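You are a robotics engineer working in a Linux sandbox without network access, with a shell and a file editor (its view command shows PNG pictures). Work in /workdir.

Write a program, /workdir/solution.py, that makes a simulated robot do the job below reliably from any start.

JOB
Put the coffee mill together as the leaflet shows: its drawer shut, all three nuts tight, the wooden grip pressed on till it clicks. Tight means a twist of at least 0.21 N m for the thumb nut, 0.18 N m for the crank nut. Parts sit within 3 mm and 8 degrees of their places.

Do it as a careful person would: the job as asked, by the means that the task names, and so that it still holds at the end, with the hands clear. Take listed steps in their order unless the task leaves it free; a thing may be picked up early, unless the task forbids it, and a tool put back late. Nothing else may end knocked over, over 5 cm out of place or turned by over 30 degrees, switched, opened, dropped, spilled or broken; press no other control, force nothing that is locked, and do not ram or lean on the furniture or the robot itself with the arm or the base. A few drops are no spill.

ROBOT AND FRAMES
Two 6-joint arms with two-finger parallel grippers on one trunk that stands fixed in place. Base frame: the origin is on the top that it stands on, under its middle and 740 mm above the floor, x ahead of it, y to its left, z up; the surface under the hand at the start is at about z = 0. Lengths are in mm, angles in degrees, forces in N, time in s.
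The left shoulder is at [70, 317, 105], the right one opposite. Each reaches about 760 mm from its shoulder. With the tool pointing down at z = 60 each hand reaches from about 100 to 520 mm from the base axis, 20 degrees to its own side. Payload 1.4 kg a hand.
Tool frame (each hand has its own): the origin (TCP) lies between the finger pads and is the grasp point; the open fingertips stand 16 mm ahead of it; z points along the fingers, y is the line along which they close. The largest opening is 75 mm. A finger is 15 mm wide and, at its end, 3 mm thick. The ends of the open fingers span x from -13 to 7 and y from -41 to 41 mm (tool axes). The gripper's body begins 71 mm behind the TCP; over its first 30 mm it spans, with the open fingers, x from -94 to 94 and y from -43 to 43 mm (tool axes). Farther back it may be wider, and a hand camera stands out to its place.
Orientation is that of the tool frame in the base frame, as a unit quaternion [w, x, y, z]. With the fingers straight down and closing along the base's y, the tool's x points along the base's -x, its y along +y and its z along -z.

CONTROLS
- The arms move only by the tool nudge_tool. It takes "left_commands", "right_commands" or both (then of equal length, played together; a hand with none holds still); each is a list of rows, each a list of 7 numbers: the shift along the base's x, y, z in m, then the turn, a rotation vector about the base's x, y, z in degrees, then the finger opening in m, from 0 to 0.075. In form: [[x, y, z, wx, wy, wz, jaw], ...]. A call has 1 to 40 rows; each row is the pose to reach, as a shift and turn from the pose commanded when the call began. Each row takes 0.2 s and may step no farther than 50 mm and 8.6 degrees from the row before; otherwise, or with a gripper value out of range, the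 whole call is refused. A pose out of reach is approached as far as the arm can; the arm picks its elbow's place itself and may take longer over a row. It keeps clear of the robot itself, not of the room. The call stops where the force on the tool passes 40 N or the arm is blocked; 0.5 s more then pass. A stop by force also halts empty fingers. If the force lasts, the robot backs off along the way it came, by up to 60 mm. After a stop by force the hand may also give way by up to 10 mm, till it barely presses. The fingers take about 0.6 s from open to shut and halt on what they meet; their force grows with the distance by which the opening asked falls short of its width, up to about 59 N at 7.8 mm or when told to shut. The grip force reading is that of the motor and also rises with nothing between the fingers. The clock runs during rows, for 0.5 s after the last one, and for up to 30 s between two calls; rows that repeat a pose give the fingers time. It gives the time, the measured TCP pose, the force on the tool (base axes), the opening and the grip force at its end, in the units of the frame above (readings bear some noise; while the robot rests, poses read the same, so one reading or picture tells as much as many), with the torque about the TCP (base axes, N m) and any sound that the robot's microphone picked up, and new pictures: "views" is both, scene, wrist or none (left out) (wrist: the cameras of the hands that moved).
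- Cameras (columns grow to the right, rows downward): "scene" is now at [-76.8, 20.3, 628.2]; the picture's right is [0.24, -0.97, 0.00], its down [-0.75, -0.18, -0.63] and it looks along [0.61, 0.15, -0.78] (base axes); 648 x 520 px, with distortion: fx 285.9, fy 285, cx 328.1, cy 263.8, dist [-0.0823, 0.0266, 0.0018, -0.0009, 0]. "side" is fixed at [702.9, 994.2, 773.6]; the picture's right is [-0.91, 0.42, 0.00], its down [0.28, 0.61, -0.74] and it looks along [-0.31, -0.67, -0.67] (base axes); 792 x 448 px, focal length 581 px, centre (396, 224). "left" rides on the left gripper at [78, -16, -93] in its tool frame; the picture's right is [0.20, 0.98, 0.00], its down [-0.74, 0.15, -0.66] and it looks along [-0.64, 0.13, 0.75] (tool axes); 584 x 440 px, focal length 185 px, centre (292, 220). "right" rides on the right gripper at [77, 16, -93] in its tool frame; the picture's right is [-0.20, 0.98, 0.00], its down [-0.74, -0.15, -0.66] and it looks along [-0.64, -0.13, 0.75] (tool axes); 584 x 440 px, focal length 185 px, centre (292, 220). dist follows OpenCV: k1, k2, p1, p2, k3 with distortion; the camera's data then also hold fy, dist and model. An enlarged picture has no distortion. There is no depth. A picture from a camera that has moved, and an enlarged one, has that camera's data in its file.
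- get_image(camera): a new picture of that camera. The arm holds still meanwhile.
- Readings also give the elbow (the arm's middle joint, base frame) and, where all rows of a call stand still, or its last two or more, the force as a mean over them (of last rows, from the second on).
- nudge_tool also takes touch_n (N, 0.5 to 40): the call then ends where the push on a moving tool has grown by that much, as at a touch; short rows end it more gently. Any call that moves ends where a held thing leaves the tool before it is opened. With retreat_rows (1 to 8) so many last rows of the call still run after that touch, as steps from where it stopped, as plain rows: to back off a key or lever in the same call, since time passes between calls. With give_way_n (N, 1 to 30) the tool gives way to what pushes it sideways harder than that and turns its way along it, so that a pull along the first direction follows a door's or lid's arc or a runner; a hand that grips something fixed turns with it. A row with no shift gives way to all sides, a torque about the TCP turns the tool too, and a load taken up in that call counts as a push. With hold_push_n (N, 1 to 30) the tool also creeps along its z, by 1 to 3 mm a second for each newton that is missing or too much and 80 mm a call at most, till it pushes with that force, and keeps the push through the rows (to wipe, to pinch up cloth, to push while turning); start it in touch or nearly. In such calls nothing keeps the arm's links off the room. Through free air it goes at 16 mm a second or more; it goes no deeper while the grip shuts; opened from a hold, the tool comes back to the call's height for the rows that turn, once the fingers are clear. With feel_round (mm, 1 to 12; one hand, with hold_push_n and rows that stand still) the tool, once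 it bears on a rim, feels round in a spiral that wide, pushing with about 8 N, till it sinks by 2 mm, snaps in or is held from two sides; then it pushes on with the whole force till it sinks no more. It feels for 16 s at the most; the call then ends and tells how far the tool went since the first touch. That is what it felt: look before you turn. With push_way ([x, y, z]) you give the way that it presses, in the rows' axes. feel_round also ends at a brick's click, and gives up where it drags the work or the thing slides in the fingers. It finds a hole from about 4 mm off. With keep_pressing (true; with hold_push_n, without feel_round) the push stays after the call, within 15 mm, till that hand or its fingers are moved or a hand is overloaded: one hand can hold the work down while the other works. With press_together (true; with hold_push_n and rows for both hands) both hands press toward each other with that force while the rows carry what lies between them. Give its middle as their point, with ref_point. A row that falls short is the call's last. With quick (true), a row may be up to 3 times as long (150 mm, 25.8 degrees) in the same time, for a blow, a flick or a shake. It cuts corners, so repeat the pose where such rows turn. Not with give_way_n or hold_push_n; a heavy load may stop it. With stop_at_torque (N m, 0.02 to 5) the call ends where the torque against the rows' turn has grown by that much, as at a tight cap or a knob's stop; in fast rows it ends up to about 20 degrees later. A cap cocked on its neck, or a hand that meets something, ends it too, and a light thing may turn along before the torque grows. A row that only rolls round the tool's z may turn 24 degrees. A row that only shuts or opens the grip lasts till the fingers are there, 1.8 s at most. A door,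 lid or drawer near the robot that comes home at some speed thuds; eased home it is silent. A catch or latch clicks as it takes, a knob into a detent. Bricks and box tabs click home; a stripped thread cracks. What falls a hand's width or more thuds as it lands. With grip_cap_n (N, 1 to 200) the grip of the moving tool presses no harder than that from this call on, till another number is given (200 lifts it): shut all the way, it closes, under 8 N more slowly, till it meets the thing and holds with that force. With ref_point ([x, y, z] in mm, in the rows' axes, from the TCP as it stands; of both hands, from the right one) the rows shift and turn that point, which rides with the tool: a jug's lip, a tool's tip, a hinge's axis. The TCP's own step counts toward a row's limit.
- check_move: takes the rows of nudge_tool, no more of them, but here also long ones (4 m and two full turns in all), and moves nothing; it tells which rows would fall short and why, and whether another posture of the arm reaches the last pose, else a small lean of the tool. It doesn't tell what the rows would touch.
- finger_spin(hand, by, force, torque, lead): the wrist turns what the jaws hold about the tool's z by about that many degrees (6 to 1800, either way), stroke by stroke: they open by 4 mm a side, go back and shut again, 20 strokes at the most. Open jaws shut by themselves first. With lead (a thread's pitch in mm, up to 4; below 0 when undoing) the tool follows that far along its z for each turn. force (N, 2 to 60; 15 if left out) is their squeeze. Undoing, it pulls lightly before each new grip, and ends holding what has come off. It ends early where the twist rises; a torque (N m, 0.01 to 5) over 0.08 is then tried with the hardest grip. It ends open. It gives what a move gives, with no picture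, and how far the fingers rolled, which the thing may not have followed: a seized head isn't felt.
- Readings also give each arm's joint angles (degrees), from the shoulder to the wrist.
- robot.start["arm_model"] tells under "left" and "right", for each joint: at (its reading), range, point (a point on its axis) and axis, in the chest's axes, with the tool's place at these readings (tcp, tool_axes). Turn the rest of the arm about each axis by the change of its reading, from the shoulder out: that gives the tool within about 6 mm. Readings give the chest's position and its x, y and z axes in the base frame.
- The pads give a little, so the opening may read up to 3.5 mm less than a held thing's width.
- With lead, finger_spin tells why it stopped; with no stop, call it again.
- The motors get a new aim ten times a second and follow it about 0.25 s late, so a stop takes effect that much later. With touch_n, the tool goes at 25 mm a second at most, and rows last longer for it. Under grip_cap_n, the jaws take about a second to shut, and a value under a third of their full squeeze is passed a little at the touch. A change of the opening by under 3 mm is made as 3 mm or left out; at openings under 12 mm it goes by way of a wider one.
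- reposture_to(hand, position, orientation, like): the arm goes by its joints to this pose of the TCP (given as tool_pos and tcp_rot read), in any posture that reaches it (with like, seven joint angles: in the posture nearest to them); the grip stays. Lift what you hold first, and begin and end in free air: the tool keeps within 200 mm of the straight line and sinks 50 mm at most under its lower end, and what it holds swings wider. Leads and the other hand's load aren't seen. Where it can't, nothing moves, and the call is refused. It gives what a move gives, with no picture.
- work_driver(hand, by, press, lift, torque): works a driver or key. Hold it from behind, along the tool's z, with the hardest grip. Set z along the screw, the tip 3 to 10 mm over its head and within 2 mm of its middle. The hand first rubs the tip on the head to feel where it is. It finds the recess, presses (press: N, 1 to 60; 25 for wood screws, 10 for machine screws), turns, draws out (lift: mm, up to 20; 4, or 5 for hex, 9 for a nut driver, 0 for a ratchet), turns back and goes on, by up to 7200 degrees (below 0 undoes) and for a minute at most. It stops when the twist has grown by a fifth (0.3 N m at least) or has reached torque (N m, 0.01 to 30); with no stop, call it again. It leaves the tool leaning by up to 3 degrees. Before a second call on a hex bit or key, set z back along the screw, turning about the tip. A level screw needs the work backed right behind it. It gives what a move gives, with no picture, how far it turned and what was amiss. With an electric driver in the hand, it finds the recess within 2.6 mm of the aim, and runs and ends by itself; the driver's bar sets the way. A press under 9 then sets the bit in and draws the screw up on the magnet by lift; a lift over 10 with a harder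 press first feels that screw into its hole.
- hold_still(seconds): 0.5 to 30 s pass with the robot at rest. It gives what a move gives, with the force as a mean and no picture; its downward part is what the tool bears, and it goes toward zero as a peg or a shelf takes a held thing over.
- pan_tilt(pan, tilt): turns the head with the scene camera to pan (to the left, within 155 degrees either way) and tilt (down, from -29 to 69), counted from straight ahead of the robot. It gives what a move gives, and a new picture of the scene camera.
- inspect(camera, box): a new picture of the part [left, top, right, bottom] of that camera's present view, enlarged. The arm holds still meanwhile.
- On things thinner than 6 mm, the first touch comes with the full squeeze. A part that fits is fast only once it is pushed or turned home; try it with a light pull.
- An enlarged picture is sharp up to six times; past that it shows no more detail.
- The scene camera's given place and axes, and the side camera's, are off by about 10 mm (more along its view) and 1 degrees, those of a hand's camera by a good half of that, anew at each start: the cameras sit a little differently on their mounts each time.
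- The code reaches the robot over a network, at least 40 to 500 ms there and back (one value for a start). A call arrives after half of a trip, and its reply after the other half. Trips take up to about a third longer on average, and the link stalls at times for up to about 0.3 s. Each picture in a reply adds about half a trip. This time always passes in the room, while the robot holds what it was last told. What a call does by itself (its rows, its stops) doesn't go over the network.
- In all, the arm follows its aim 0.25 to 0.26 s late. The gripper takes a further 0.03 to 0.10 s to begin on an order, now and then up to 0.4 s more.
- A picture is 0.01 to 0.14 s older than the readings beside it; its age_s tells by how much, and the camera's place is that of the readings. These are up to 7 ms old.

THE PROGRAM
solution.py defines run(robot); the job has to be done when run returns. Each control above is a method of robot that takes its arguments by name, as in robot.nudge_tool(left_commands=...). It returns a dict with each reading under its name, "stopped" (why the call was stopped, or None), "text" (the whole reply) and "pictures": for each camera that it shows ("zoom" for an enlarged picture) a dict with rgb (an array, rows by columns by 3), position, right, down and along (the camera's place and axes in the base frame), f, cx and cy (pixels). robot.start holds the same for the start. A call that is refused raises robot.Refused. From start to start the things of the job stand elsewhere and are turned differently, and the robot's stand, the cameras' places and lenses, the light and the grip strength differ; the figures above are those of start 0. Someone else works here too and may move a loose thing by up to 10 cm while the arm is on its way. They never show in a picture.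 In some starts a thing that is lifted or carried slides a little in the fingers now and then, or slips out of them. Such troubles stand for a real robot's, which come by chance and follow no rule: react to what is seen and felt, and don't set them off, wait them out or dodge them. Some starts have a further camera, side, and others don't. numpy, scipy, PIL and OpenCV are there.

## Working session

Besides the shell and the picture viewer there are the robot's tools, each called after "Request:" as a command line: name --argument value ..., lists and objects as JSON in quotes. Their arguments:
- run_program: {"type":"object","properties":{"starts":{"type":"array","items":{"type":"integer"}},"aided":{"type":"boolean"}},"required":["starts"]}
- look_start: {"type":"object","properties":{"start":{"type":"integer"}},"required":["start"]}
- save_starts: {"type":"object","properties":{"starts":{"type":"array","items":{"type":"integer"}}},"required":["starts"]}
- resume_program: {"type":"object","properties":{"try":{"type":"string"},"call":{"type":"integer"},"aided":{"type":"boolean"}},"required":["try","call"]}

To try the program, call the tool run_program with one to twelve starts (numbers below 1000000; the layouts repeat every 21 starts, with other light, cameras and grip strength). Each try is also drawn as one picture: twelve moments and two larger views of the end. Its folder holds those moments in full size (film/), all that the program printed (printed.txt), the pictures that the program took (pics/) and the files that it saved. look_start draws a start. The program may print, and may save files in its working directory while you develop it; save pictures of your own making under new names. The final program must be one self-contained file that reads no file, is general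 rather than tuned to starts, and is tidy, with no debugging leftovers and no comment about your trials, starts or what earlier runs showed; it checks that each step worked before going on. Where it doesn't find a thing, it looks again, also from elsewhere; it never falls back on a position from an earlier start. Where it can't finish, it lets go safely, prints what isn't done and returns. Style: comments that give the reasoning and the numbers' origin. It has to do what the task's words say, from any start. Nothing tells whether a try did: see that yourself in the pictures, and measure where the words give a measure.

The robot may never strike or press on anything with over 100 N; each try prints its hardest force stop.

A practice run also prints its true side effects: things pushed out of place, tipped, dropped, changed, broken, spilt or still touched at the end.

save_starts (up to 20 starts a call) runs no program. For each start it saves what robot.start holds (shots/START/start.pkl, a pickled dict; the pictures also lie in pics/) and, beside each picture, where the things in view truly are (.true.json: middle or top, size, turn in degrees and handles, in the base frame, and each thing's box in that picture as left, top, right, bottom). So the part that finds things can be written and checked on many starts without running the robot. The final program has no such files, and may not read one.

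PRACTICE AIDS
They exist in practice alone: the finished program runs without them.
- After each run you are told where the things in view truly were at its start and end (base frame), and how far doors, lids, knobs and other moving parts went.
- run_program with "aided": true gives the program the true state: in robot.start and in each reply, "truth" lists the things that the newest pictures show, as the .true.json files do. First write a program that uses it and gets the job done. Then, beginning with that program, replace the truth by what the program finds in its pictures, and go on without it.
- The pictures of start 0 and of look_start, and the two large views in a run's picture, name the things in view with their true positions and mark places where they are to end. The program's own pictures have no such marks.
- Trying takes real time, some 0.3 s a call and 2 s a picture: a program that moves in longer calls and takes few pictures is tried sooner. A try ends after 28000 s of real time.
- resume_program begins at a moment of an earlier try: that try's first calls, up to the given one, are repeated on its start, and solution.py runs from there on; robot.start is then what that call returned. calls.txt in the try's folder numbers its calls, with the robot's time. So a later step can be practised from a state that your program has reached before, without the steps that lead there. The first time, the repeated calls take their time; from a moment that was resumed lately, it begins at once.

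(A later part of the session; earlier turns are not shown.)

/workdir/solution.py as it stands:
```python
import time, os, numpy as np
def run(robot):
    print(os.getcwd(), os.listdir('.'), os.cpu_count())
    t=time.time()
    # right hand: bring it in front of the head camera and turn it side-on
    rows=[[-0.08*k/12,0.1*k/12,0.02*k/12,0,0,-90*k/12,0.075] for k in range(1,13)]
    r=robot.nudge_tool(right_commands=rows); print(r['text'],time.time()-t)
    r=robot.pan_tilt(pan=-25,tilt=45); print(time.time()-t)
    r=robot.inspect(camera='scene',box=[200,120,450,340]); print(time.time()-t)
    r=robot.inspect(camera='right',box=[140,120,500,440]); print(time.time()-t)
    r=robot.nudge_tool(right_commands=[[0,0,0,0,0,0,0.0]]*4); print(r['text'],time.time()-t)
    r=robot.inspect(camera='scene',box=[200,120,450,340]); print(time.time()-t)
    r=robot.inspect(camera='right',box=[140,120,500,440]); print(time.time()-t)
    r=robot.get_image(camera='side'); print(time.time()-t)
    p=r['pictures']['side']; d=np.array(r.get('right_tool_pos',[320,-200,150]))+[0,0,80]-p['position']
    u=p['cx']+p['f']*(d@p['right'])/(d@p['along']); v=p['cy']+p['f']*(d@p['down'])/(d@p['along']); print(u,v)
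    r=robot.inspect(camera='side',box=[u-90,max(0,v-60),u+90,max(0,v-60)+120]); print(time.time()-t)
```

View /workdir/tmp/a.png

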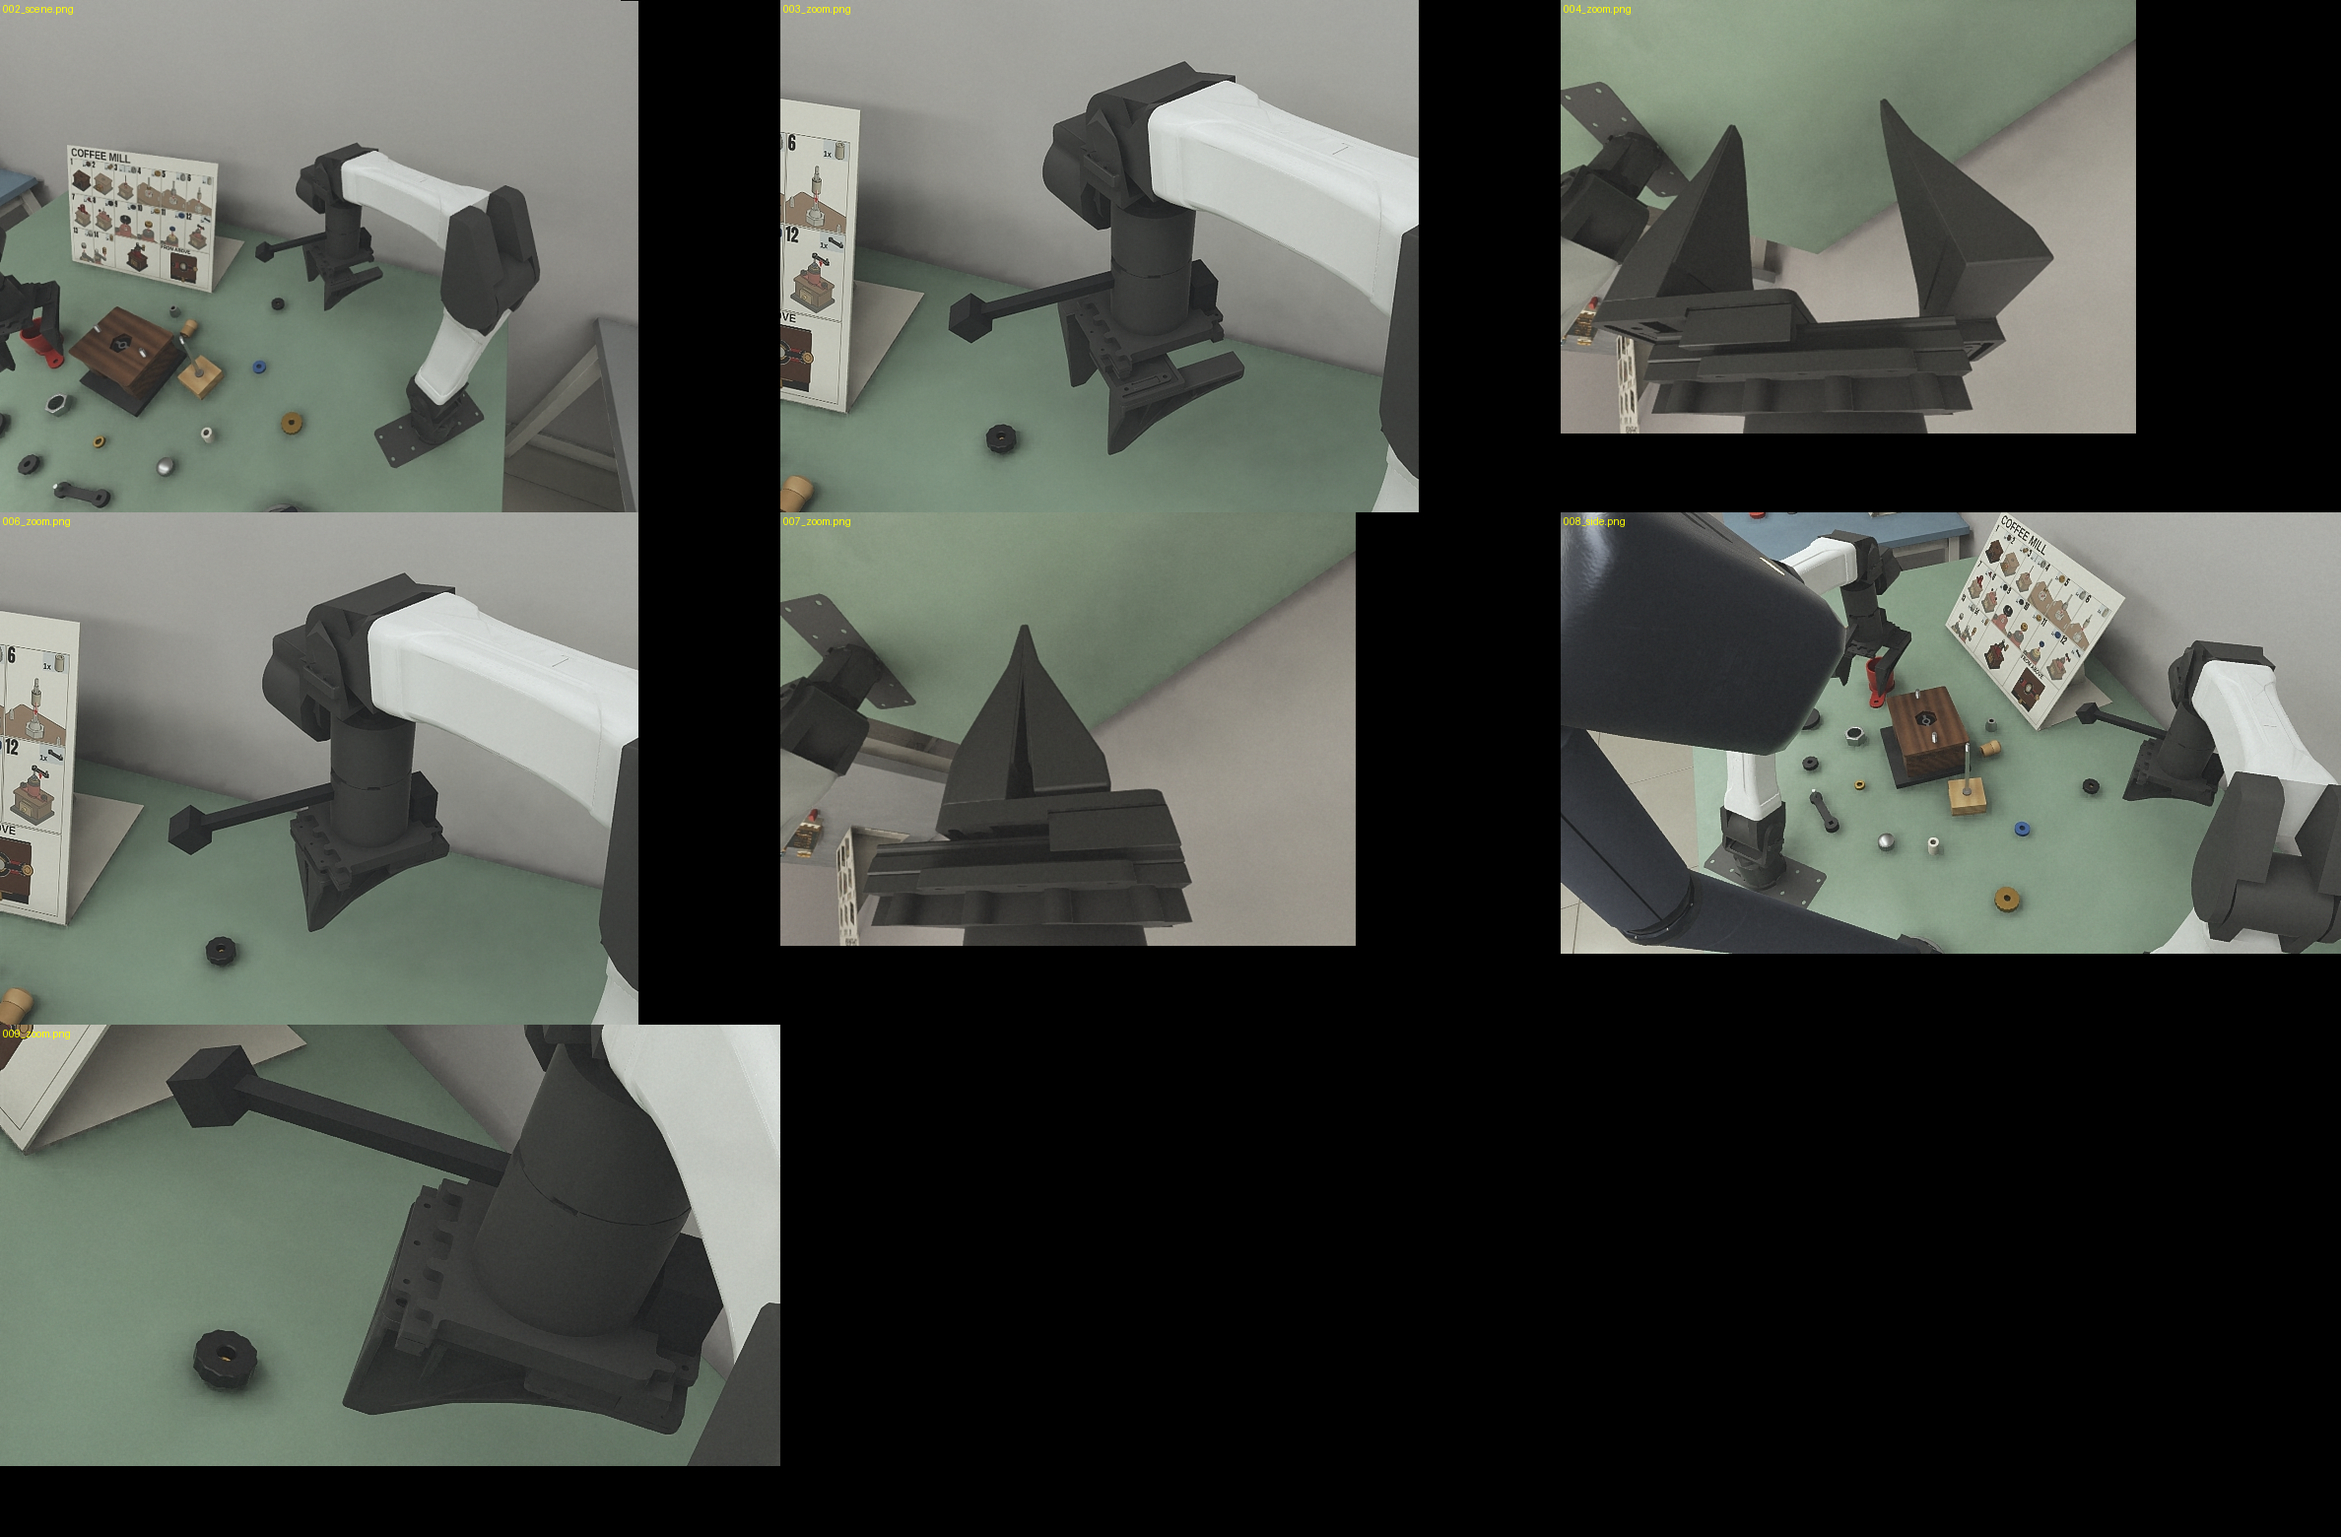

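```bash
cd /workdir; cat > tmp/pnp.py <<'EOF'
import json,pickle,numpy as np
from scipy.optimize import least_squares
from scipy.spatial.transform import Rotation as Rot
np.set_printoptions(precision=1,suppress=True)
for s in range(20):
    d=pickle.load(open(f'shots/{s}/start.pkl','rb'))
    for cam in('left','right','scene'):
        p=d['pictures'][cam];th=json.load(open(f'shots/{s}/pics/000_{cam}.true.json'))['things']
        H,W=p['rgb'].shape[:2]
        th=[t for t in th if t['box'][0]>1 and t['box'][1]>1 and t['box'][2]<W-2 and t['box'][3]<H-2 and t['name'] in('outer burr','thrust washer','cone burr','spindle sleeve','hopper cover','notched grind ring','lock ring','thumb nut','crank nut','wooden crank grip')]
        if len(th)<5 or cam=='scene': continue
        X=np.array([t['centre'] for t in th]);u=np.array([[(t['box'][0]+t['box'][2])/2,(t['box'][1]+t['box'][3])/2] for t in th])
        R0=np.array([p['right'],p['down'],p['along']]).T
        def res(x):
            R=Rot.from_rotvec(np.radians(x[3:])).as_matrix()@R0
            c=(X-p['position']-x[:3])@R
            return np.r_[(c[:,:2]/c[:,2:]*p['f']+[p['cx'],p['cy']]-u).ravel(),x[:3]/30]
        r=least_squares(res,np.zeros(6),loss='soft_l1')
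        Rr=Rot.from_rotvec(np.radians(r.x[3:])).as_matrix()
        tcp=np.array(d[cam+'_tool_pos']);dt=p['position']+r.x[:3]+Rr@(tcp-p['position'])-tcp
        print(s,cam,len(th),'dcam',r.x[:3],'rot',r.x[3:],'dtcp',dt,'rms %.1f'%np.sqrt(np.mean(r.fun**2)))
EOF
python3 tmp/pnp.py
```

```text
Traceback (most recent call last):
  File "/workdir/tmp/pnp.py", line 10, in <module>
    th=[t for t in th if t['box'][0]>1 and t['box'][1]>1 and t['box'][2]<W-2 and t['box'][3]<H-2 and t['name'] in('outer burr','thrust washer','cone burr','spindle sleeve','hopper cover','notched grind ring','lock ring','thumb nut','crank nut','wooden crank grip')]
                         ~^^^^^^^
KeyError: 'box'
```

```bash
cd /workdir; sed -i "s/if t\['box'\]\[0\]>1/if 'box' in t and t['box'][0]>1/" tmp/pnp.py; python3 tmp/pnp.py
```

```text
12 right 5 dcam [-1.3 17.4 12.3] rot [-0.9  0.1 -3.6] dtcp [-2.7 11.1 12.5] rms 0.5
15 right 5 dcam [-12.6   4.8  -4.4] rot [ 0.5 -2.7  0.6] dtcp [-8.2  6.4 -0.8] rms 1.7
```

```bash
mkdir -p /workdir/src; cd /workdir; cat > src/a_geom.py <<'EOF'
import itertools
import math
import time

import cv2
import numpy as np
from scipy import ndimage, optimize
from scipy.spatial.transform import Rotation

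# --------------------------------------------------------------------------------------
# Poses. A pose is a 4 x 4 matrix; lengths are in mm and angles in degrees throughout.
# --------------------------------------------------------------------------------------

X, Y, Z = np.eye(3)


def vec(*values):
    return np.array(values, float)


def unit(v):
    v = np.asarray(v, float)
    return v / (np.linalg.norm(v) + 1e-12)


def norm(v):
    return float(np.linalg.norm(v))


def wrap(angle, period=360.0):
    return (angle + period / 2) % period - period / 2


def rot(rotvec):
    """Rotation matrix of a rotation vector in degrees."""
    return cv2.Rodrigues(np.radians(np.asarray(rotvec, float)))[0]


def rotvec(R):
    return np.degrees(Rotation.from_matrix(R[:3, :3]).as_rotvec())


def rx(a):
    c, s = math.cos(math.radians(a)), math.sin(math.radians(a))
    return np.array([[1, 0, 0], [0, c, -s], [0, s, c]])


def ry(a):
    c, s = math.cos(math.radians(a)), math.sin(math.radians(a))
    return np.array([[c, 0, s], [0, 1, 0], [-s, 0, c]])


def rz(a):
    c, s = math.cos(math.radians(a)), math.sin(math.radians(a))
    return np.array([[c, -s, 0], [s, c, 0], [0, 0, 1]])


def pose(p=(0, 0, 0), R=None):
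    T = np.eye(4)
    T[:3, 3] = p
    if R is not None:
        T[:3, :3] = R
    return T


def flat(x, y, yaw=0.0, z=0.0):
    """Pose of a thing that stands upright."""
    return pose((x, y, z), rz(yaw))


def inv(T):
    return pose(-T[:3, :3].T @ T[:3, 3], T[:3, :3].T)


def apply(T, points):
    return np.asarray(points, float) @ T[:3, :3].T + T[:3, 3]


def shifted(T, shift):
    return pose(T[:3, 3] + shift, T[:3, :3])


def turned(T, turn, about):
    """T turned by a rotation vector (base axes) about a point."""
    R = rot(turn)
    return pose(about + R @ (T[:3, 3] - about), R @ T[:3, :3])


def between(A, B, share):
    turn = rotvec(B[:3, :3] @ A[:3, :3].T)
    return pose(A[:3, 3] + share * (B[:3, 3] - A[:3, 3]), rot(share * turn) @ A[:3, :3])


def apart(A, B):
    """Distance and angle between two poses."""
    return norm(A[:3, 3] - B[:3, 3]), norm(rotvec(A[:3, :3] @ B[:3, :3].T))


def heading(v):
    return math.degrees(math.atan2(v[1], v[0]))


def along(angle):
    return rz(angle)[:, 0]


def yaw_of(T):
    return heading(T[:3, 0])


def tilt_of(T):
    return math.degrees(math.acos(np.clip(T[2, 2], -1, 1)))


def tool_rot(facing, lean=0.0):
    """Tool axes with the jaws closing level. The hand camera looks toward `facing`; a positive
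    lean tips the fingers that way too (camera low), a negative one lifts the camera."""
    return rz(facing) @ ry(180 - lean)


# --------------------------------------------------------------------------------------
# Arm kinematics. The link lengths and ranges are those of robot.start["arm_model"].
# Joints, alike for both arms: azimuth, shoulder, elbow, wrist pitch, wrist yaw, roll.
# --------------------------------------------------------------------------------------

SIDES = ("left", "right")
ARM_FOOT = {"left": vec(60, 300, 105), "right": vec(60, -300, 105)}
SHOULDER_OUT, UPPER_ARM, FOREARM, WRIST = 20.0, 264.0, vec(-60, 0, 245), 74.0
HAND = vec(44, 0, 166.3)            # the TCP, from where the wrist's yaw and roll axes cross
FOREARM_LENGTH = norm(FOREARM)
FOREARM_BEND = math.degrees(math.atan2(-FOREARM[0], FOREARM[2]))
# The elbow is straight at FOREARM_BEND; it is kept 10 degrees short of that, where the arm
# could no longer follow a row outward. The rest stay 4 degrees inside their stops.
JOINT_LOW = vec(-144, -84, FOREARM_BEND + 10, -84, -80, -114)
JOINT_HIGH = vec(144, 114, 171, 85, 80, 114)


def joints_from_reading(side, angles):
    sign = -1 if side == "left" else 1
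    return vec(sign * angles[0], angles[1], angles[3], angles[4], sign * (angles[5] - 90), sign * angles[6])


def arm_points(side, q):
    """Shoulder, elbow, wrist, the wrist's crossing point, and the tool's pose."""
    R = rz(q[0])
    shoulder = ARM_FOOT[side] + R[:, 0] * SHOULDER_OUT
    elbow = shoulder + R @ ry(q[1])[:, 2] * UPPER_ARM
    wrist = elbow + R @ ry(q[1] + q[2]) @ FOREARM
    R = R @ ry(q[1] + q[2] + q[3])
    cross = wrist + R[:, 2] * WRIST
    R = R @ rx(q[4]) @ rz(q[5])
    return shoulder, elbow, wrist, cross, pose(cross + R @ HAND, R)


def forward(side, q):
    return arm_points(side, q)[4]


def solve_arm(side, T):
    """Joint angles for a tool pose, whatever their ranges; None if the arm is too short."""
    d = T[:3, 3] - T[:3, :3] @ HAND - ARM_FOOT[side]
    azimuth = heading(d)
    M = rz(-azimuth) @ T[:3, :3]
    yaw = math.asin(max(-1.0, min(1.0, -M[1, 2])))
    pitch = math.atan2(M[0, 2], M[2, 2]) % (2 * math.pi)
    roll = math.atan2(M[1, 0], M[1, 1])
    out = math.hypot(d[0], d[1]) - SHOULDER_OUT - WRIST * math.sin(pitch)
    up = d[2] - WRIST * math.cos(pitch)
    cosine = (out ** 2 + up ** 2 - UPPER_ARM ** 2 - FOREARM_LENGTH ** 2) / (2 * UPPER_ARM * FOREARM_LENGTH)
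    if abs(cosine) > 1:
        return None
    bend = math.acos(cosine)
    shoulder = math.atan2(out, up) - math.atan2(FOREARM_LENGTH * math.sin(bend), UPPER_ARM + FOREARM_LENGTH * cosine)
    shoulder, elbow = math.degrees(shoulder), math.degrees(bend) + FOREARM_BEND
    return vec(azimuth, shoulder, elbow, math.degrees(pitch) - shoulder - elbow, math.degrees(yaw), math.degrees(roll))


def slack(side, T):
    """Degrees that the tightest joint has left at this tool pose; below 0 it is out of reach."""
    q = solve_arm(side, T)
    return -99.0 if q is None else float(min((q - JOINT_LOW).min(), (JOINT_HIGH - q).min()))
EOF
cat > tmp/t.py <<'EOF'
import sys,pickle; sys.path.insert(0,'src')
from a_geom import *
np.set_printoptions(precision=2,suppress=True)
for s in (0,2,5):
    d=pickle.load(open(f'shots/{s}/start.pkl','rb'))
    for side in SIDES:
        q=joints_from_reading(side,d[side+'_joint angles'])
        T=forward(side,q); w=d[side+'_tcp_rot']
        Tm=pose(d[side+'_tool_pos'],Rotation.from_quat(w[1:]+w[:1]).as_matrix())
        print(T[:3,3]-Tm[:3,3],apart(T,Tm),solve_arm(side,Tm)-q)
        p=d['pictures'][side]
        C=pose(p['position'],np.array([p['right'],p['down'],p['along']]).T)
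        print((inv(Tm)@C)[:3].ravel())
# reach tables
for z in (10,105,150,215,245):
    print('z',z)
    for lean in (-45,-30,-20,-10,0,10,20,30,40,50):
        out=[]
        for face in (0,45,70,90,110,135):
            ok=[r for r in range(60,760,5) if slack('left',pose((60+r,300,z),tool_rot(face,lean)))>=0]
            out.append('%3d-%3d'%(ok[0],ok[-1]) if ok else '   -   ')
        print('  lean %3d'%lean,' | '.join(out))
EOF
python3 tmp/t.py
```

```text
[ 0.16 -0.05 -0.33] (0.36928293269734896, 0.09479027212159416) [ 0.02  0.07 -0.14  0.15 -0.03 -0.01]
[  0.2   -0.74  -0.64  77.13   0.98   0.15   0.13 -15.74  -0.    -0.66
   0.75 -93.67]
[ 0.12 -0.41 -0.42] (0.5953408430637039, 0.11347148151096555) [ 0.05 -0.08  0.01 -0.01 -0.05 -0.01]
[ -0.2   -0.74  -0.64  77.64   0.98  -0.15  -0.13  15.9    0.    -0.66
   0.76 -93.2 ]
[ 0.35 -0.26 -0.34] (0.5540871919707647, 0.03584286946922355) [ 0.05 -0.1   0.06  0.02  0.03  0.04]
[  0.2   -0.74  -0.64  77.25   0.98   0.15   0.13 -16.72  -0.    -0.66
   0.75 -93.59]
[-0.11 -0.09 -0.28] (0.3146993869810394, 0.07613302860920307) [ 0.01 -0.04 -0.03  0.   -0.01  0.04]
[ -0.2   -0.74  -0.64  77.06   0.98  -0.15  -0.13  15.98   0.    -0.66
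   0.75 -93.37]
[-0.03 -0.36  0.1 ] (0.3769462127961833, 0.04393049217955724) [ 0.07 -0.03  0.06 -0.06  0.03  0.05]
[  0.2   -0.74  -0.64  77.46   0.98   0.15   0.13 -16.72  -0.    -0.66
   0.75 -93.64]
[-0.11  0.01  0.18] (0.2115333803046951, 0.06162238072657331) [-0.   -0.04  0.09 -0.11 -0.   -0.02]
[ -0.2   -0.74  -0.64  77.18   0.98  -0.15  -0.13  15.93   0.    -0.66
   0.75 -93.59]
z 10
  lean -45  60-200 |  60-250 |  60-350 |  60-470 |  60-565 |  60-305
  lean -30  60-285 |  60-335 |  60-415 |  60-490 |  60-555 |  60-275
  lean -20  60-350 |  60-390 |  60-445 |  60-500 |  60-550 |  60-235
  lean -10  60-410 |  60-435 |  60-470 |  60-505 |  60-535 |  60-180
  lean   0  60-465 |  60-475 |  60-490 |  60-505 |  60-520 |  60-110
  lean  10  60-510 |  60-510 |  60-510 |  60-505 |  60-500 |    -   
  lean  20  60-550 |  60-540 |  60-525 |  60-505 | 305-475 |    -   
  lean  30  70-595 |  60-570 |  65-535 | 120-500 |    -    |    -   
  lean  40 115-640 |  80-600 | 115-550 | 215-485 |    -    |    -   
  lean  50 220-680 | 110-630 | 165-560 | 350-465 |    -    |    -   
z 105
  lean -45    -    |    -    |    -    | 135-380 | 120-545 | 130-305
  lean -30    -    |    -    | 120-290 | 110-415 | 115-520 | 125-275
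  lean -20 100-190 |  95-260 |  95-350 | 100-430 | 110-500 | 120-235
  lean -10  70-305 |  75-340 |  85-390 |  95-435 | 105-480 | 120-180
  lean   0  60-395 |  65-405 |  80-420 |  90-435 | 110-450 |    -   
  lean  10  60-460 |  65-455 |  80-445 | 100-430 | 125-415 |    -   
  lean  20  60-515 |  70-500 |  95-470 | 120-425 | 305-365 |    -   
  lean  30  60-560 |  90-530 | 115-490 | 150-410 |    -    |    -   
  lean  40  75-605 | 110-565 | 140-510 | 215-380 |    -    |    -   
  lean  50 110-650 | 130-600 | 170-525 |    -    |    -    |    -   
z 150
  lean -45    -    |    -    |    -    |    -    | 195-515 | 170-305
  lean -30    -    |    -    |    -    | 250-305 | 180-480 | 160-275
  lean -20    -    |    -    |    -    | 200-345 | 170-450 | 160-235
  lean -10    -    |    -    | 205-275 | 180-355 | 170-420 | 170-180
  lean   0 135-315 | 145-330 | 160-345 | 175-360 | 190-375 |    -   
  lean  10  95-415 | 115-405 | 145-385 | 180-350 |    -    |    -   
  lean  20  80-485 | 105-460 | 150-415 | 215-330 |    -    |    -   
  lean  30  65-535 | 115-505 | 165-440 |    -    |    -    |    -   
  lean  40  75-585 | 130-540 | 190-465 |    -    |    -    |    -   
  lean  50 100-630 | 150-580 | 220-490 |    -    |    -    |    -   
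z 215
  lean -45    -    |    -    |    -    |    -    | 335-405 | 210-305
  lean -30    -    |    -    |    -    |    -    |    -    | 220-275
  lean -20    -    |    -    |    -    |    -    |    -    |    -   
  lean -10    -    |    -    |    -    |    -    |    -    |    -   
  lean   0    -    |    -    |    -    |    -    |    -    |    -   
  lean  10    -    |    -    |    -    |    -    |    -    |    -   
  lean  20 155-410 | 225-345 |    -    |    -    |    -    |    -   
  lean  30 110-485 | 180-435 |    -    |    -    |    -    |    -   
  lean  40  80-540 | 175-495 |    -    |    -    |    -    |    -   
  lean  50 100-590 | 180-535 |    -    |    -    |    -    |    -   
z 245
  lean -45    -    |    -    |    -    |    -    |    -    | 230-305
  lean -30    -    |    -    |    -    |    -    |    -    | 260-275
  lean -20    -    |    -    |    -    |    -    |    -    |    -   
  lean -10    -    |    -    |    -    |    -    |    -    |    -   
  lean   0    -    |    -    |    -    |    -    |    -    |    -   
  lean  10    -    |    -    |    -    |    -    |    -    |    -   
  lean  20 235-330 |    -    |    -    |    -    |    -    |    -   
  lean  30 145-455 | 245-370 |    -    |    -    |    -    |    -   
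  lean  40 100-515 | 205-460 |    -    |    -    |    -    |    -   
  lean  50 100-570 | 200-510 |    -    |    -    |    -    |    -   
```

```bash
cd /workdir; cat > src/x_basic.py <<'EOF'

import pickle
np.set_printoptions(precision=2,suppress=True,linewidth=200)
class B:
    def __init__(s,robot):
        s.r=robot; s.T={}; s.cmd={}; s.jaw={'left':75,'right':75}; s.log=[]; s.n=0; s.take(robot.start); s.cmd=dict(s.T)
    def take(s,r):
        for side in SIDES:
            if side+'_tool_pos' in r:
                w=list(r[side+'_tcp_rot']); s.T[side]=pose(r[side+'_tool_pos'],Rotation.from_quat(w[1:]+w[:1]).as_matrix()); s.last=r
        return r
    def rows(s,side,poses,jaw=None,**k):
        if jaw is not None: s.jaw[side]=jaw
        r=None
        for i in range(0,len(poses),40):
            c=s.cmd[side]
            rows=[[*((P[:3,3]-c[:3,3])/1000),*rotvec(P[:3,:3]@c[:3,:3].T),s.jaw[side]/1000] for P in poses[i:i+40]]
            rows=[[float(v) for v in row] for row in rows]
            r=s.take(s.r.nudge_tool(**{side+'_commands':rows},**k)); s.cmd[side]=poses[i:i+40][-1]
            if r['stopped']:
                print('STOP',r['stopped']); s.cmd[side]=s.T[side]; break
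        return r
    def line(s,side,T,step=30,jaw=None,**k):
        d,a=apart(s.cmd[side],T); n=max(1,int(np.ceil(max(d/step,a/7))))
        return s.rows(side,[between(s.cmd[side],T,(i+1)/n) for i in range(n)],jaw,**k)
    def joint(s,side,T,jaw=None,**k):
        q0=solve_arm(side,s.cmd[side]); q1=solve_arm(side,T)
        assert slack(side,T)>-4,(T,q1)
        n=1
        while True:
            P=[s.cmd[side]]+[forward(side,q0+(q1-q0)*(i+1)/n) for i in range(n)]
            if all(apart(a,b)[0]<40 and apart(a,b)[1]<8 for a,b in zip(P,P[1:])): break
            n+=1
        return s.rows(side,P[1:],jaw,**k)
    def grip(s,side,jaw,**k):
        return s.rows(side,[s.cmd[side]]*2,jaw,**k)
    def keep(s,r,cam,tag):
        p=dict(r['pictures'][cam]); p['truth']=r.get('truth'); p['T']=dict(s.T); p['tag']=tag
        p['gap']={k:s.last[k+'_finger_gap'] for k in SIDES}; p['q']={k:joints_from_reading(k,s.last[k+'_joint angles']) for k in SIDES}
        pickle.dump(p,open('p%03d.pkl'%s.n,'wb')); cv2.imwrite('p%03d.png'%s.n,p['rgb'][...,::-1]); s.n+=1
        return p
    def pic(s,cam,tag=''):
        p=s.keep(s.r.get_image(camera=cam),cam,(cam,tag)); return p
    def zoom(s,cam,p,point,half,tag=''):
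        d=np.array(point)-p['position']; z=d@p['along']
        u=p['cx']+p['f']*(d@p['right'])/z; v=p['cy']+p['f']*(d@p['down'])/z
        H,W=p['rgb'].shape[:2]; h=max(half*p['f']/z*np.linalg.norm(d)/z,H/12); w=h*W/H
        h=min(h,H/2); w=min(w,W/2)
        u=np.clip(u,w,W-w); v=np.clip(v,h,H-h)
        return s.keep(s.r.inspect(camera=cam,box=[float(u-w),float(v-h),float(u+w),float(v+h)]),'zoom',(cam,tag))
    def fake(s,side):
        sg=-1 if side=='left' else 1
        C=s.T[side]@pose((77.3,16*sg,-93.5),np.array([[-.2*sg,-.74,-.64],[.98,-.15*sg,-.13*sg],[0,-.66,.75]]))
        return dict(position=C[:3,3],right=C[:3,0],down=C[:3,1],along=C[:3,2],f=185.3,cx=292,cy=220,rgb=np.zeros((440,584,3)))
def things(r):
    t=r['truth']; t=t['things'] if isinstance(t,dict) else t
    out={}
    for x in t: out[x['name']+('2' if x['name'] in out else '')]=x
    return out
EOF
cat > tmp/e1.py <<'EOF'
def run(robot):
    t0=time.time()
    b=B(robot); th=things(robot.start)
    print(type(robot.start['truth']))
    c=np.array(th['mill case']['centre']); 
    side='left' if norm(c[:2]-[60,300])<norm(c[:2]-[60,-300]) else 'right'
    az=heading(c-ARM_FOOT[side]); rad=norm((c-ARM_FOOT[side])[:2])
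    b.joint(side,pose(b.T[side][:3,3]+[0,0,80],tool_rot(heading(b.T[side][:3,3]-ARM_FOOT[side]),25)))
    for (dr,dt,z,face,lean) in [(0,0,200,0,25),(-30,0,150,0,25),(0,0,140,0,10),(-40,0,135,0,0),(-30,0,150,0,40),(-20,-20,160,40,30),(-20,20,160,-40,30),(-20,-40,140,80,0),(-20,40,140,-80,0),(-30,-50,150,95,-25),(-100,0,190,0,20),(0,0,240,0,35)]:
        T=pose(vec(c[0],c[1],z)+dr*along(az)+dt*along(az+90),tool_rot(az+face,lean))
        if slack(side,T)<0: print('skip',dr,dt,z,face,lean); continue
        r=b.joint(side,T)
        print('err',(b.T[side][:3,3]-T[:3,3]),rotvec(b.T[side]@inv(T)),r[side+'_force'],r[side+'_torque'],'t %.0f'%(time.time()-t0))
        b.zoom(side,b.fake(side),vec(c[0],c[1],92),95,'case')
    T=b.cmd[side]
    for ax in range(3):
        out=[]
        for k in (1,1,1,1,-1,-1,-1,-1):
            p0=b.T[side][:3,3]; r=b.line(side,shifted(b.cmd[side],np.eye(3)[ax]*0.7*k)); out.append(b.T[side][:3,3]-p0)
        print(np.array(out).T)
    print(time.time()-t0, r['clock'])
EOF
cat src/a_geom.py src/x_basic.py tmp/e1.py > solution.py
```

```text
(no output)
```

Request:
run_program --starts '[3,9,10,13]' --aided true

```text
start 3: the program ran to its end; ended at 52 s after 49 calls; force stops 0; side effects: none; picture: runs/004_start3/film.png
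truly, at the start (base frame, mm): mill case middle [332.0, 210.0, 55.0], turned -91.0 degrees; grounds drawer middle [231.0, 570.0, 22.0], turned 83.0 degrees; outer burr middle [235.0, 450.0, 11.0], turned -56.0 degrees; steel spindle middle [309.0, 71.0, 81.0], turned -96.0 degrees; thrust washer middle [96.0, 166.0, 4.0], turned 98.0 degrees; cone burr middle [264.0, -6.0, 11.0], turned 172.0 degrees; spindle sleeve middle [217.0, 190.0, 14.0], turned 50.0 degrees; red hopper middle [405.0, 519.0, 29.0], turned -110.0 degrees; hopper cover middle [272.0, 364.0, 8.0], turned 111.0 degrees; notched grind ring middle [608.0, -3.0, 6.0], turned 22.0 degrees; lock ring middle [489.0, 229.0, 4.0], turned 2.0 degrees; crank arm middle [168.0, 246.0, 14.0], turned -84.0 degrees; thumb nut middle [172.0, -71.0, 8.0], turned 6.0 degrees; thumb nut middle [462.0, 355.0, 8.0], turned -34.0 degrees; crank nut middle [191.0, 63.0, 10.0], turned 98.0 degrees; wooden crank grip middle [293.0, -89.0, 13.0], turned 66.0 degrees
truly, at the end (base frame, mm): mill case middle [332.0, 210.0, 55.0], turned -91.0 degrees; grounds drawer middle [231.0, 570.0, 22.0], turned 83.0 degrees; outer burr middle [235.0, 450.0, 11.0], turned -56.0 degrees; steel spindle middle [309.0, 71.0, 81.0], turned -96.0 degrees; thrust washer middle [96.0, 166.0, 4.0], turned 98.0 degrees; cone burr middle [264.0, -6.0, 11.0], turned 172.0 degrees; spindle sleeve middle [217.0, 190.0, 14.0], turned 50.0 degrees; red hopper middle [405.0, 519.0, 29.0], turned -110.0 degrees; hopper cover middle [272.0, 364.0, 8.0], turned 111.0 degrees; notched grind ring middle [608.0, -3.0, 6.0], turned 22.0 degrees; lock ring middle [489.0, 229.0, 4.0], turned 2.0 degrees; crank arm middle [168.0, 246.0, 14.0], turned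 -84.0 degrees; thumb nut middle [172.0, -71.0, 8.0], turned 6.0 degrees; thumb nut middle [462.0, 355.0, 8.0], turned -34.0 degrees; crank nut middle [191.0, 63.0, 10.0], turned 98.0 degrees; wooden crank grip middle [293.0, -89.0, 13.0], turned 66.0 degrees
<class 'list'>
err [-1.4 -0.8 -1.4] [-0.04  0.2   0.02] [2.9, -0.3, 2.9] [0.02, 0.05, 0.0] t 1
err [-0.12 -1.02 -0.5 ] [0.03 0.08 0.16] [2.7, -0.4, 2.9] [0.01, 0.08, -0.01] t 3
err [ 0.1 -1.4 -1.1] [-0.27 -0.19 -0.08] [-4.7, 1.6, -3.8] [-0.07, -0.05, 0.03] t 4
err [-1.12 -0.57 -0.8 ] [-0.24 -0.08 -0.11] [5.0, -1.9, 2.2] [-0.01, -0.01, 0.03] t 5
err [-0.22  1.18  0.2 ] [0.13 0.21 0.23] [0.7, -2.2, 2.3] [0.03, 0.04, 0.0] t 7
err [-0.43  1.   -0.5 ] [-0.13 -0.22 -0.15] [-2.8, 3.0, -4.4] [-0.04, -0.04, -0.08] t 8
err [-1.3  -0.37 -1.4 ] [ 0.04 -0.13  0.12] [-5.2, -0.1, -3.4] [-0.03, -0.03, 0.04] t 11
err [ 1.05 -0.21 -0.5 ] [-0.2  -0.12  0.06] [-3.7, 1.4, -2.0] [0.03, -0.05, -0.05] t 13
err [0.22 0.24 0.2 ] [0.01 0.16 0.28] [-0.6, 0.2, -1.0] [-0.02, 0.02, 0.02] t 17
err [1.39 0.04 1.1 ] [ 0.11 -0.34 -0.18] [-3.4, 0.7, -0.2] [0.01, -0.03, 0.01] t 20
err [ 1.34 -0.11  0.7 ] [-0.03  0.18  0.08] [1.6, 0.0, 2.3] [0.04, 0.04, 0.07] t 22
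err [-1.4  2.  -0.2] [ 0.26  0.07 -0.07] [2.5, 0.3, 2.0] [-0.04, 0.12, 0.0] t 24
[[ 0.6  1.3  1.   0.   0.4 -0.1 -1.  -0.3]
 [-0.1 -0.9 -0.9  0.   0.5 -0.1 -0.3  0. ]
 [ 0.5 -0.3 -0.5  0.   0.8  0.   0.5 -1.1]]
[[-0.2  0.   0.2  0.2 -0.2  0.  -0.4  0.5]
 [ 1.5  0.1  1.6  0.4 -1.1  0.  -1.2 -0.8]
 [-0.3  0.  -0.3  0.8  0.   0.   0.   0.9]]
[[ 0.  -0.3  0.  -0.2  0.2  0.  -0.4  0.1]
 [ 0.  -1.1  0.   0.6  0.5  0.1  0.3  0.2]
 [ 0.   1.3  0.1  1.2 -0.5 -0.2 -0.5 -0.9]]
34.76736617088318 51.6

start 9: the program ran to its end; ended at 75 s after 49 calls; force stops 0; side effects: none; picture: runs/004_start9/film.png
truly, at the start (base frame, mm): mill case middle [344.0, 211.0, 55.0], turned -92.0 degrees; grounds drawer middle [435.0, 556.0, 22.0], turned 119.0 degrees; outer burr middle [286.0, 517.0, 11.0], turned 43.0 degrees; steel spindle middle [323.0, 60.0, 81.0], turned -59.0 degrees; thrust washer middle [384.0, -198.0, 4.0], turned -103.0 degrees; cone burr middle [180.0, 214.0, 11.0], turned 69.0 degrees; spindle sleeve middle [521.0, -182.0, 14.0], turned 24.0 degrees; red hopper middle [374.0, 386.0, 29.0], turned -91.0 degrees; hopper cover middle [477.0, 213.0, 8.0], turned 173.0 degrees; notched grind ring middle [247.0, -57.0, 6.0], turned 13.0 degrees; lock ring middle [149.0, -15.0, 4.0], turned -77.0 degrees; crank arm middle [199.0, 408.0, 14.0], turned 151.0 degrees; thumb nut middle [406.0, -118.0, 8.0], turned -20.0 degrees; thumb nut middle [209.0, 37.0, 8.0], turned 120.0 degrees; crank nut middle [184.0, 114.0, 10.0], turned 58.0 degrees; wooden crank grip middle [492.0, 83.0, 13.0], turned 141.0 degrees
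truly, at the end (base frame, mm): mill case middle [344.0, 211.0, 55.0], turned -92.0 degrees; grounds drawer middle [435.0, 556.0, 22.0], turned 119.0 degrees; outer burr middle [286.0, 517.0, 11.0], turned 43.0 degrees; steel spindle middle [323.0, 60.0, 81.0], turned -59.0 degrees; thrust washer middle [384.0, -198.0, 4.0], turned -103.0 degrees; cone burr middle [180.0, 214.0, 11.0], turned 69.0 degrees; spindle sleeve middle [521.0, -182.0, 14.0], turned 24.0 degrees; red hopper middle [374.0, 386.0, 29.0], turned -91.0 degrees; hopper cover middle [477.0, 213.0, 8.0], turned 173.0 degrees; notched grind ring middle [247.0, -57.0, 6.0], turned 13.0 degrees; lock ring middle [149.0, -15.0, 4.0], turned -77.0 degrees; crank arm middle [199.0, 408.0, 14.0], turned 151.0 degrees; thumb nut middle [406.0, -118.0, 8.0], turned -20.0 degrees; thumb nut middle [209.0, 37.0, 8.0], turned 120.0 degrees; crank nut middle [184.0, 114.0, 10.0], turned 58.0 degrees; wooden crank grip middle [492.0, 83.0, 13.0], turned 141.0 degrees
<class 'list'>
err [-1.   1.  -1.3] [-0.04 -0.11 -0.04] [4.1, -0.7, 3.5] [0.0, 0.08, -0.06] t 1
err [ 0.83 -0.37  0.  ] [-0.02 -0.   -0.04] [2.3, 0.1, 2.2] [-0.01, 0.08, -0.04] t 3
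err [-0.1  0.  -0.5] [-0.12 -0.2  -0.05] [-4.7, 1.7, -3.3] [-0.04, -0.06, 0.04] t 5
err [-0.13  0.54 -0.4 ] [ 0.06 -0.36  0.04] [-3.5, 1.1, -2.4] [-0.09, -0.04, -0.02] t 7
err [0.33 0.03 0.6 ] [ 0.11 -0.   -0.06] [2.3, -0.3, 3.4] [0.06, 0.06, 0.03] t 9
err [ 0.47 -0.5   0.  ] [ 0.02  0.12 -0.03] [-3.0, 3.6, -3.5] [-0.1, 0.0, -0.08] t 11
err [-0.2  -0.37 -0.1 ] [-0.16 -0.01  0.22] [-4.2, -1.5, -2.4] [0.05, -0.02, 0.09] t 14
err [-0.05 -0.01  1.1 ] [-0.1  -0.06 -0.08] [-4.7, 1.6, -3.5] [0.01, -0.02, -0.04] t 17
err [0.52 0.25 0.2 ] [ 0.16 -0.01  0.02] [-2.0, 1.2, -1.8] [-0.02, -0.05, 0.09] t 20
err [-0.52  0.24 -0.3 ] [ 0.44 -0.07 -0.07] [3.9, -0.5, 2.5] [0.07, 0.04, -0.02] t 24
err [-0.18  0.1  -0.2 ] [0.06 0.3  0.11] [-0.4, -0.7, -1.2] [-0.02, -0.02, 0.06] t 27
err [-0.2 -0.2  1.4] [0.14 0.13 0.18] [0.2, 0.7, 0.7] [-0.02, 0.11, -0.09] t 29
[[ 0.1  0.5  1.   0.8 -0.3  0.  -1.3  0. ]
 [ 0.  -0.4 -0.2  0.2 -0.1  0.1  0.3  0. ]
 [ 0.1 -0.4 -0.4 -0.6  0.3 -0.2 -0.2 -0.1]]
[[-1.3  0.   0.5  0.   0.   0.2  0.   0.2]
 [ 0.9  0.1  1.3  0.1  0.  -0.9  0.  -0.7]
 [ 0.1  0.  -0.1  0.   0.   0.5  0.  -0.2]]
[[ 0.   0.1  0.5  0.  -0.2 -0.2 -0.4 -0.3]
 [ 0.   0.   0.   0.  -1.   0.7  0.  -0.1]
 [ 0.   0.9  1.   0.   0.  -1.  -1.  -0.5]]
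43.999637842178345 74.6

start 10: the program ran to its end; ended at 64 s after 49 calls; force stops 0; side effects: none; picture: runs/004_start10/film.png
truly, at the start (base frame, mm): mill case middle [331.0, 238.0, 55.0], turned -151.0 degrees; grounds drawer middle [452.0, 366.0, 22.0], turned -120.0 degrees; outer burr middle [374.0, 457.0, 11.0], turned -118.0 degrees; steel spindle middle [327.0, 37.0, 81.0], turned -131.0 degrees; thrust washer middle [34.0, 183.0, 4.0], turned 69.0 degrees; cone burr middle [249.0, 115.0, 11.0], turned 30.0 degrees; spindle sleeve middle [194.0, 55.0, 14.0], turned 26.0 degrees; red hopper middle [567.0, 468.0, 29.0], turned -128.0 degrees; hopper cover middle [630.0, 394.0, 8.0], turned -103.0 degrees; notched grind ring middle [289.0, -111.0, 6.0], turned -103.0 degrees; lock ring middle [238.0, -34.0, 4.0], turned -98.0 degrees; crank arm middle [458.0, 521.0, 14.0], turned 48.0 degrees; thumb nut middle [214.0, 158.0, 8.0], turned -53.0 degrees; thumb nut middle [100.0, -46.0, 8.0], turned 7.0 degrees; crank nut middle [132.0, 24.0, 10.0], turned 110.0 degrees; wooden crank grip middle [216.0, 318.0, 13.0], turned -49.0 degrees
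truly, at the end (base frame, mm): mill case middle [331.0, 238.0, 55.0], turned -151.0 degrees; grounds drawer middle [452.0, 366.0, 22.0], turned -120.0 degrees; outer burr middle [374.0, 457.0, 11.0], turned -118.0 degrees; steel spindle middle [327.0, 37.0, 81.0], turned -131.0 degrees; thrust washer middle [34.0, 183.0, 4.0], turned 69.0 degrees; cone burr middle [249.0, 115.0, 11.0], turned 30.0 degrees; spindle sleeve middle [194.0, 55.0, 14.0], turned 26.0 degrees; red hopper middle [567.0, 468.0, 29.0], turned -128.0 degrees; hopper cover middle [630.0, 394.0, 8.0], turned -103.0 degrees; notched grind ring middle [289.0, -111.0, 6.0], turned -103.0 degrees; lock ring middle [238.0, -34.0, 4.0], turned -98.0 degrees; crank arm middle [458.0, 521.0, 14.0], turned 48.0 degrees; thumb nut middle [214.0, 158.0, 8.0], turned -53.0 degrees; thumb nut middle [100.0, -46.0, 8.0], turned 7.0 degrees; crank nut middle [132.0, 24.0, 10.0], turned 110.0 degrees; wooden crank grip middle [216.0, 318.0, 13.0], turned -49.0 degrees
<class 'list'>
err [0.3 1.5 0.1] [0.02 0.25 0.19] [3.9, 0.2, 4.0] [-0.03, 0.09, -0.07] t 1
err [-1.66 -1.29  1.7 ] [-0.22  0.14  0.13] [3.5, 0.6, 3.3] [0.0, 0.07, -0.05] t 3
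err [-0.5 -0.9  1. ] [-0.14  0.09  0.08] [-5.0, 0.6, -3.5] [0.05, -0.03, 0.04] t 5
err [ 0.39 -0.52  0.  ] [ 0.11 -0.01  0.26] [-2.7, 0.6, -1.1] [0.05, -0.08, 0.03] t 7
err [-0.36 -0.29 -0.4 ] [0.12 0.24 0.22] [-0.5, -0.5, -1.2] [-0.01, 0.02, 0.0] t 8
err [0.46 1.14 0.5 ] [ 0.08 -0.14 -0.05] [-3.6, 1.8, -3.6] [0.07, -0.01, 0.05] t 10
err [-0.36  0.54 -0.4 ] [ 0.04 -0.02  0.4 ] [-0.3, 0.7, -0.8] [0.02, -0.02, 0.02] t 13
err [-0.48  0.53 -0.4 ] [ 0.06 -0.1  -0.11] [-0.8, 0.7, -1.1] [-0.06, 0.0, -0.07] t 15
err [ 0.08  0.35 -0.4 ] [0.08 0.08 0.37] [-5.2, 0.6, -1.8] [-0.01, -0.01, 0.07] t 19
err [-0.2  -0.15 -0.5 ] [ 0.38  0.09 -0.19] [1.8, -0.2, 1.8] [0.04, -0.03, -0.06] t 23
err [ 0.88 -0.5   0.2 ] [-0.18  0.2   0.14] [-1.2, 1.2, -0.7] [-0.05, -0.01, 0.0] t 25
err [ 0.3  0.5 -0.2] [-0.07  0.22  0.21] [3.1, -0.5, 4.5] [0.04, 0.05, -0.02] t 27
[[ 0.2  0.3  0.5  1.4 -0.1 -1.  -0.6 -0.3]
 [ 0.   0.4 -0.5  0.1  0.2 -0.1 -0.3 -1. ]
 [-0.1 -0.2  0.2  0.1 -0.1 -0.2  0.7 -0.4]]
[[-0.5  0.2  0.   0.   0.  -0.3 -0.1 -0.6]
 [ 0.9  0.7  1.3  0.1  0.  -1.2 -0.9 -1.1]
 [ 0.1 -0.1  0.3  0.   0.  -0.1  0.1  0. ]]
[[ 0.1  0.1  0.4  0.   0.  -0.1 -0.4 -0.5]
 [ 0.8 -0.3 -0.4  0.   0.   0.7 -0.2 -0.1]
 [-0.1  0.9  1.2  0.1  0.  -1.  -1.3 -0.3]]
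40.929903745651245 64.3

start 13: the program ran to its end; ended at 54 s after 49 calls; force stops 0; side effects: none; picture: runs/004_start13/film.png
truly, at the start (base frame, mm): mill case middle [348.0, 288.0, 55.0], turned -135.0 degrees; grounds drawer middle [540.0, 315.0, 22.0], turned -132.0 degrees; outer burr middle [339.0, 437.0, 11.0], turned -32.0 degrees; steel spindle middle [253.0, 190.0, 81.0], turned -139.0 degrees; thrust washer middle [408.0, 84.0, 4.0], turned -47.0 degrees; cone burr middle [442.0, 199.0, 11.0], turned 55.0 degrees; spindle sleeve middle [296.0, 40.0, 14.0], turned -130.0 degrees; red hopper middle [562.0, 491.0, 29.0], turned 4.0 degrees; hopper cover middle [232.0, 568.0, 8.0], turned 107.0 degrees; notched grind ring middle [340.0, -47.0, 6.0], turned 134.0 degrees; lock ring middle [131.0, 128.0, 4.0], turned 63.0 degrees; crank arm middle [217.0, 332.0, 14.0], turned -108.0 degrees; thumb nut middle [139.0, -9.0, 8.0], turned -131.0 degrees; thumb nut middle [419.0, 154.0, 8.0], turned 62.0 degrees; crank nut middle [306.0, 131.0, 10.0], turned -130.0 degrees; wooden crank grip middle [145.0, 230.0, 13.0], turned -35.0 degrees
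truly, at the end (base frame, mm): mill case middle [348.0, 288.0, 55.0], turned -135.0 degrees; grounds drawer middle [540.0, 315.0, 22.0], turned -132.0 degrees; outer burr middle [339.0, 437.0, 11.0], turned -32.0 degrees; steel spindle middle [253.0, 190.0, 81.0], turned -139.0 degrees; thrust washer middle [408.0, 84.0, 4.0], turned -47.0 degrees; cone burr middle [442.0, 199.0, 11.0], turned 55.0 degrees; spindle sleeve middle [296.0, 40.0, 14.0], turned -130.0 degrees; red hopper middle [562.0, 491.0, 29.0], turned 4.0 degrees; hopper cover middle [232.0, 568.0, 8.0], turned 107.0 degrees; notched grind ring middle [340.0, -47.0, 6.0], turned 134.0 degrees; lock ring middle [131.0, 128.0, 4.0], turned 63.0 degrees; crank arm middle [217.0, 332.0, 14.0], turned -108.0 degrees; thumb nut middle [139.0, -9.0, 8.0], turned -131.0 degrees; thumb nut middle [419.0, 154.0, 8.0], turned 62.0 degrees; crank nut middle [306.0, 131.0, 10.0], turned -130.0 degrees; wooden crank grip middle [145.0, 230.0, 13.0], turned -35.0 degrees
<class 'list'>
err [ 0.9  0.7 -0.5] [-0.06  0.16  0.02] [4.4, 0.3, 3.4] [0.02, 0.06, 0.03] t 1
err [-1.43  0.85 -0.7 ] [-0.04  0.15 -0.09] [2.7, -0.8, 2.1] [-0.01, 0.04, 0.02] t 3
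err [-1.1  1.6 -0.3] [ 0.2  -0.22  0.1 ] [-4.9, 0.1, -2.8] [0.01, -0.02, 0.03] t 4
err [-0.93  1.53  0.6 ] [ 0.34 -0.12 -0.25] [-2.0, 0.7, -1.8] [-0.04, -0.06, 0.03] t 6
err [-0.63 -0.35 -0.1 ] [ 0.04  0.34 -0.04] [1.8, 0.5, -0.1] [0.01, -0.03, -0.03] t 7
err [-0.18  0.35 -0.7 ] [-0.24  0.09 -0.37] [-4.6, 1.6, -2.0] [-0.03, -0.01, 0.0] t 9
err [-0.65  0.68 -0.8 ] [ 0.03 -0.08  0.06] [2.1, 0.9, 2.4] [0.04, 0.05, 0.09] t 12
err [ 0.55  0.23 -0.2 ] [-0.11 -0.23 -0.12] [0.0, 1.0, 1.1] [-0.04, -0.04, -0.05] t 14
err [0.12 0.7  0.7 ] [ 0.25 -0.06  0.25] [-0.9, 0.5, 0.4] [0.02, 0.02, 0.05] t 17
err [-0.24  0.91 -0.1 ] [ 0.17  0.   -0.37] [3.0, 0.7, 0.6] [0.05, 0.03, -0.04] t 21
err [-0.19  0.34  0.5 ] [0.06 0.19 0.07] [-0.4, 0.4, -3.5] [-0.07, -0.03, -0.01] t 23
err [-3.8  0.5 -0.4] [0.11 0.3  0.14] [0.8, 1.0, -1.9] [0.02, 0.1, 0.04] t 25
[[ 1.3  1.6  0.8  1.5 -0.4 -1.   0.  -0.5]
 [-0.2  0.4 -0.2 -0.4 -0.2  0.6  0.  -0.2]
 [ 0.4 -0.1  0.3  0.3 -0.3 -0.1 -0.1 -0.3]]
[[-0.2  0.3  0.1 -0.2  0.1  0.1 -0.1  0. ]
 [ 1.   1.2  0.   1.1  0.  -1.8 -1.  -0.1]
 [-0.4  0.3  0.1 -0.1  0.   0.4  0.1  0. ]]
[[ 0.1  1.  -0.5  0.1  0.  -0.7 -0.1 -0.1]
 [ 0.   0.5 -0.5  0.   0.  -0.5 -0.4  0. ]
 [ 0.   1.5  1.   0.   0.  -0.8 -1.5  0. ]]
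36.45530557632446 54.4
```

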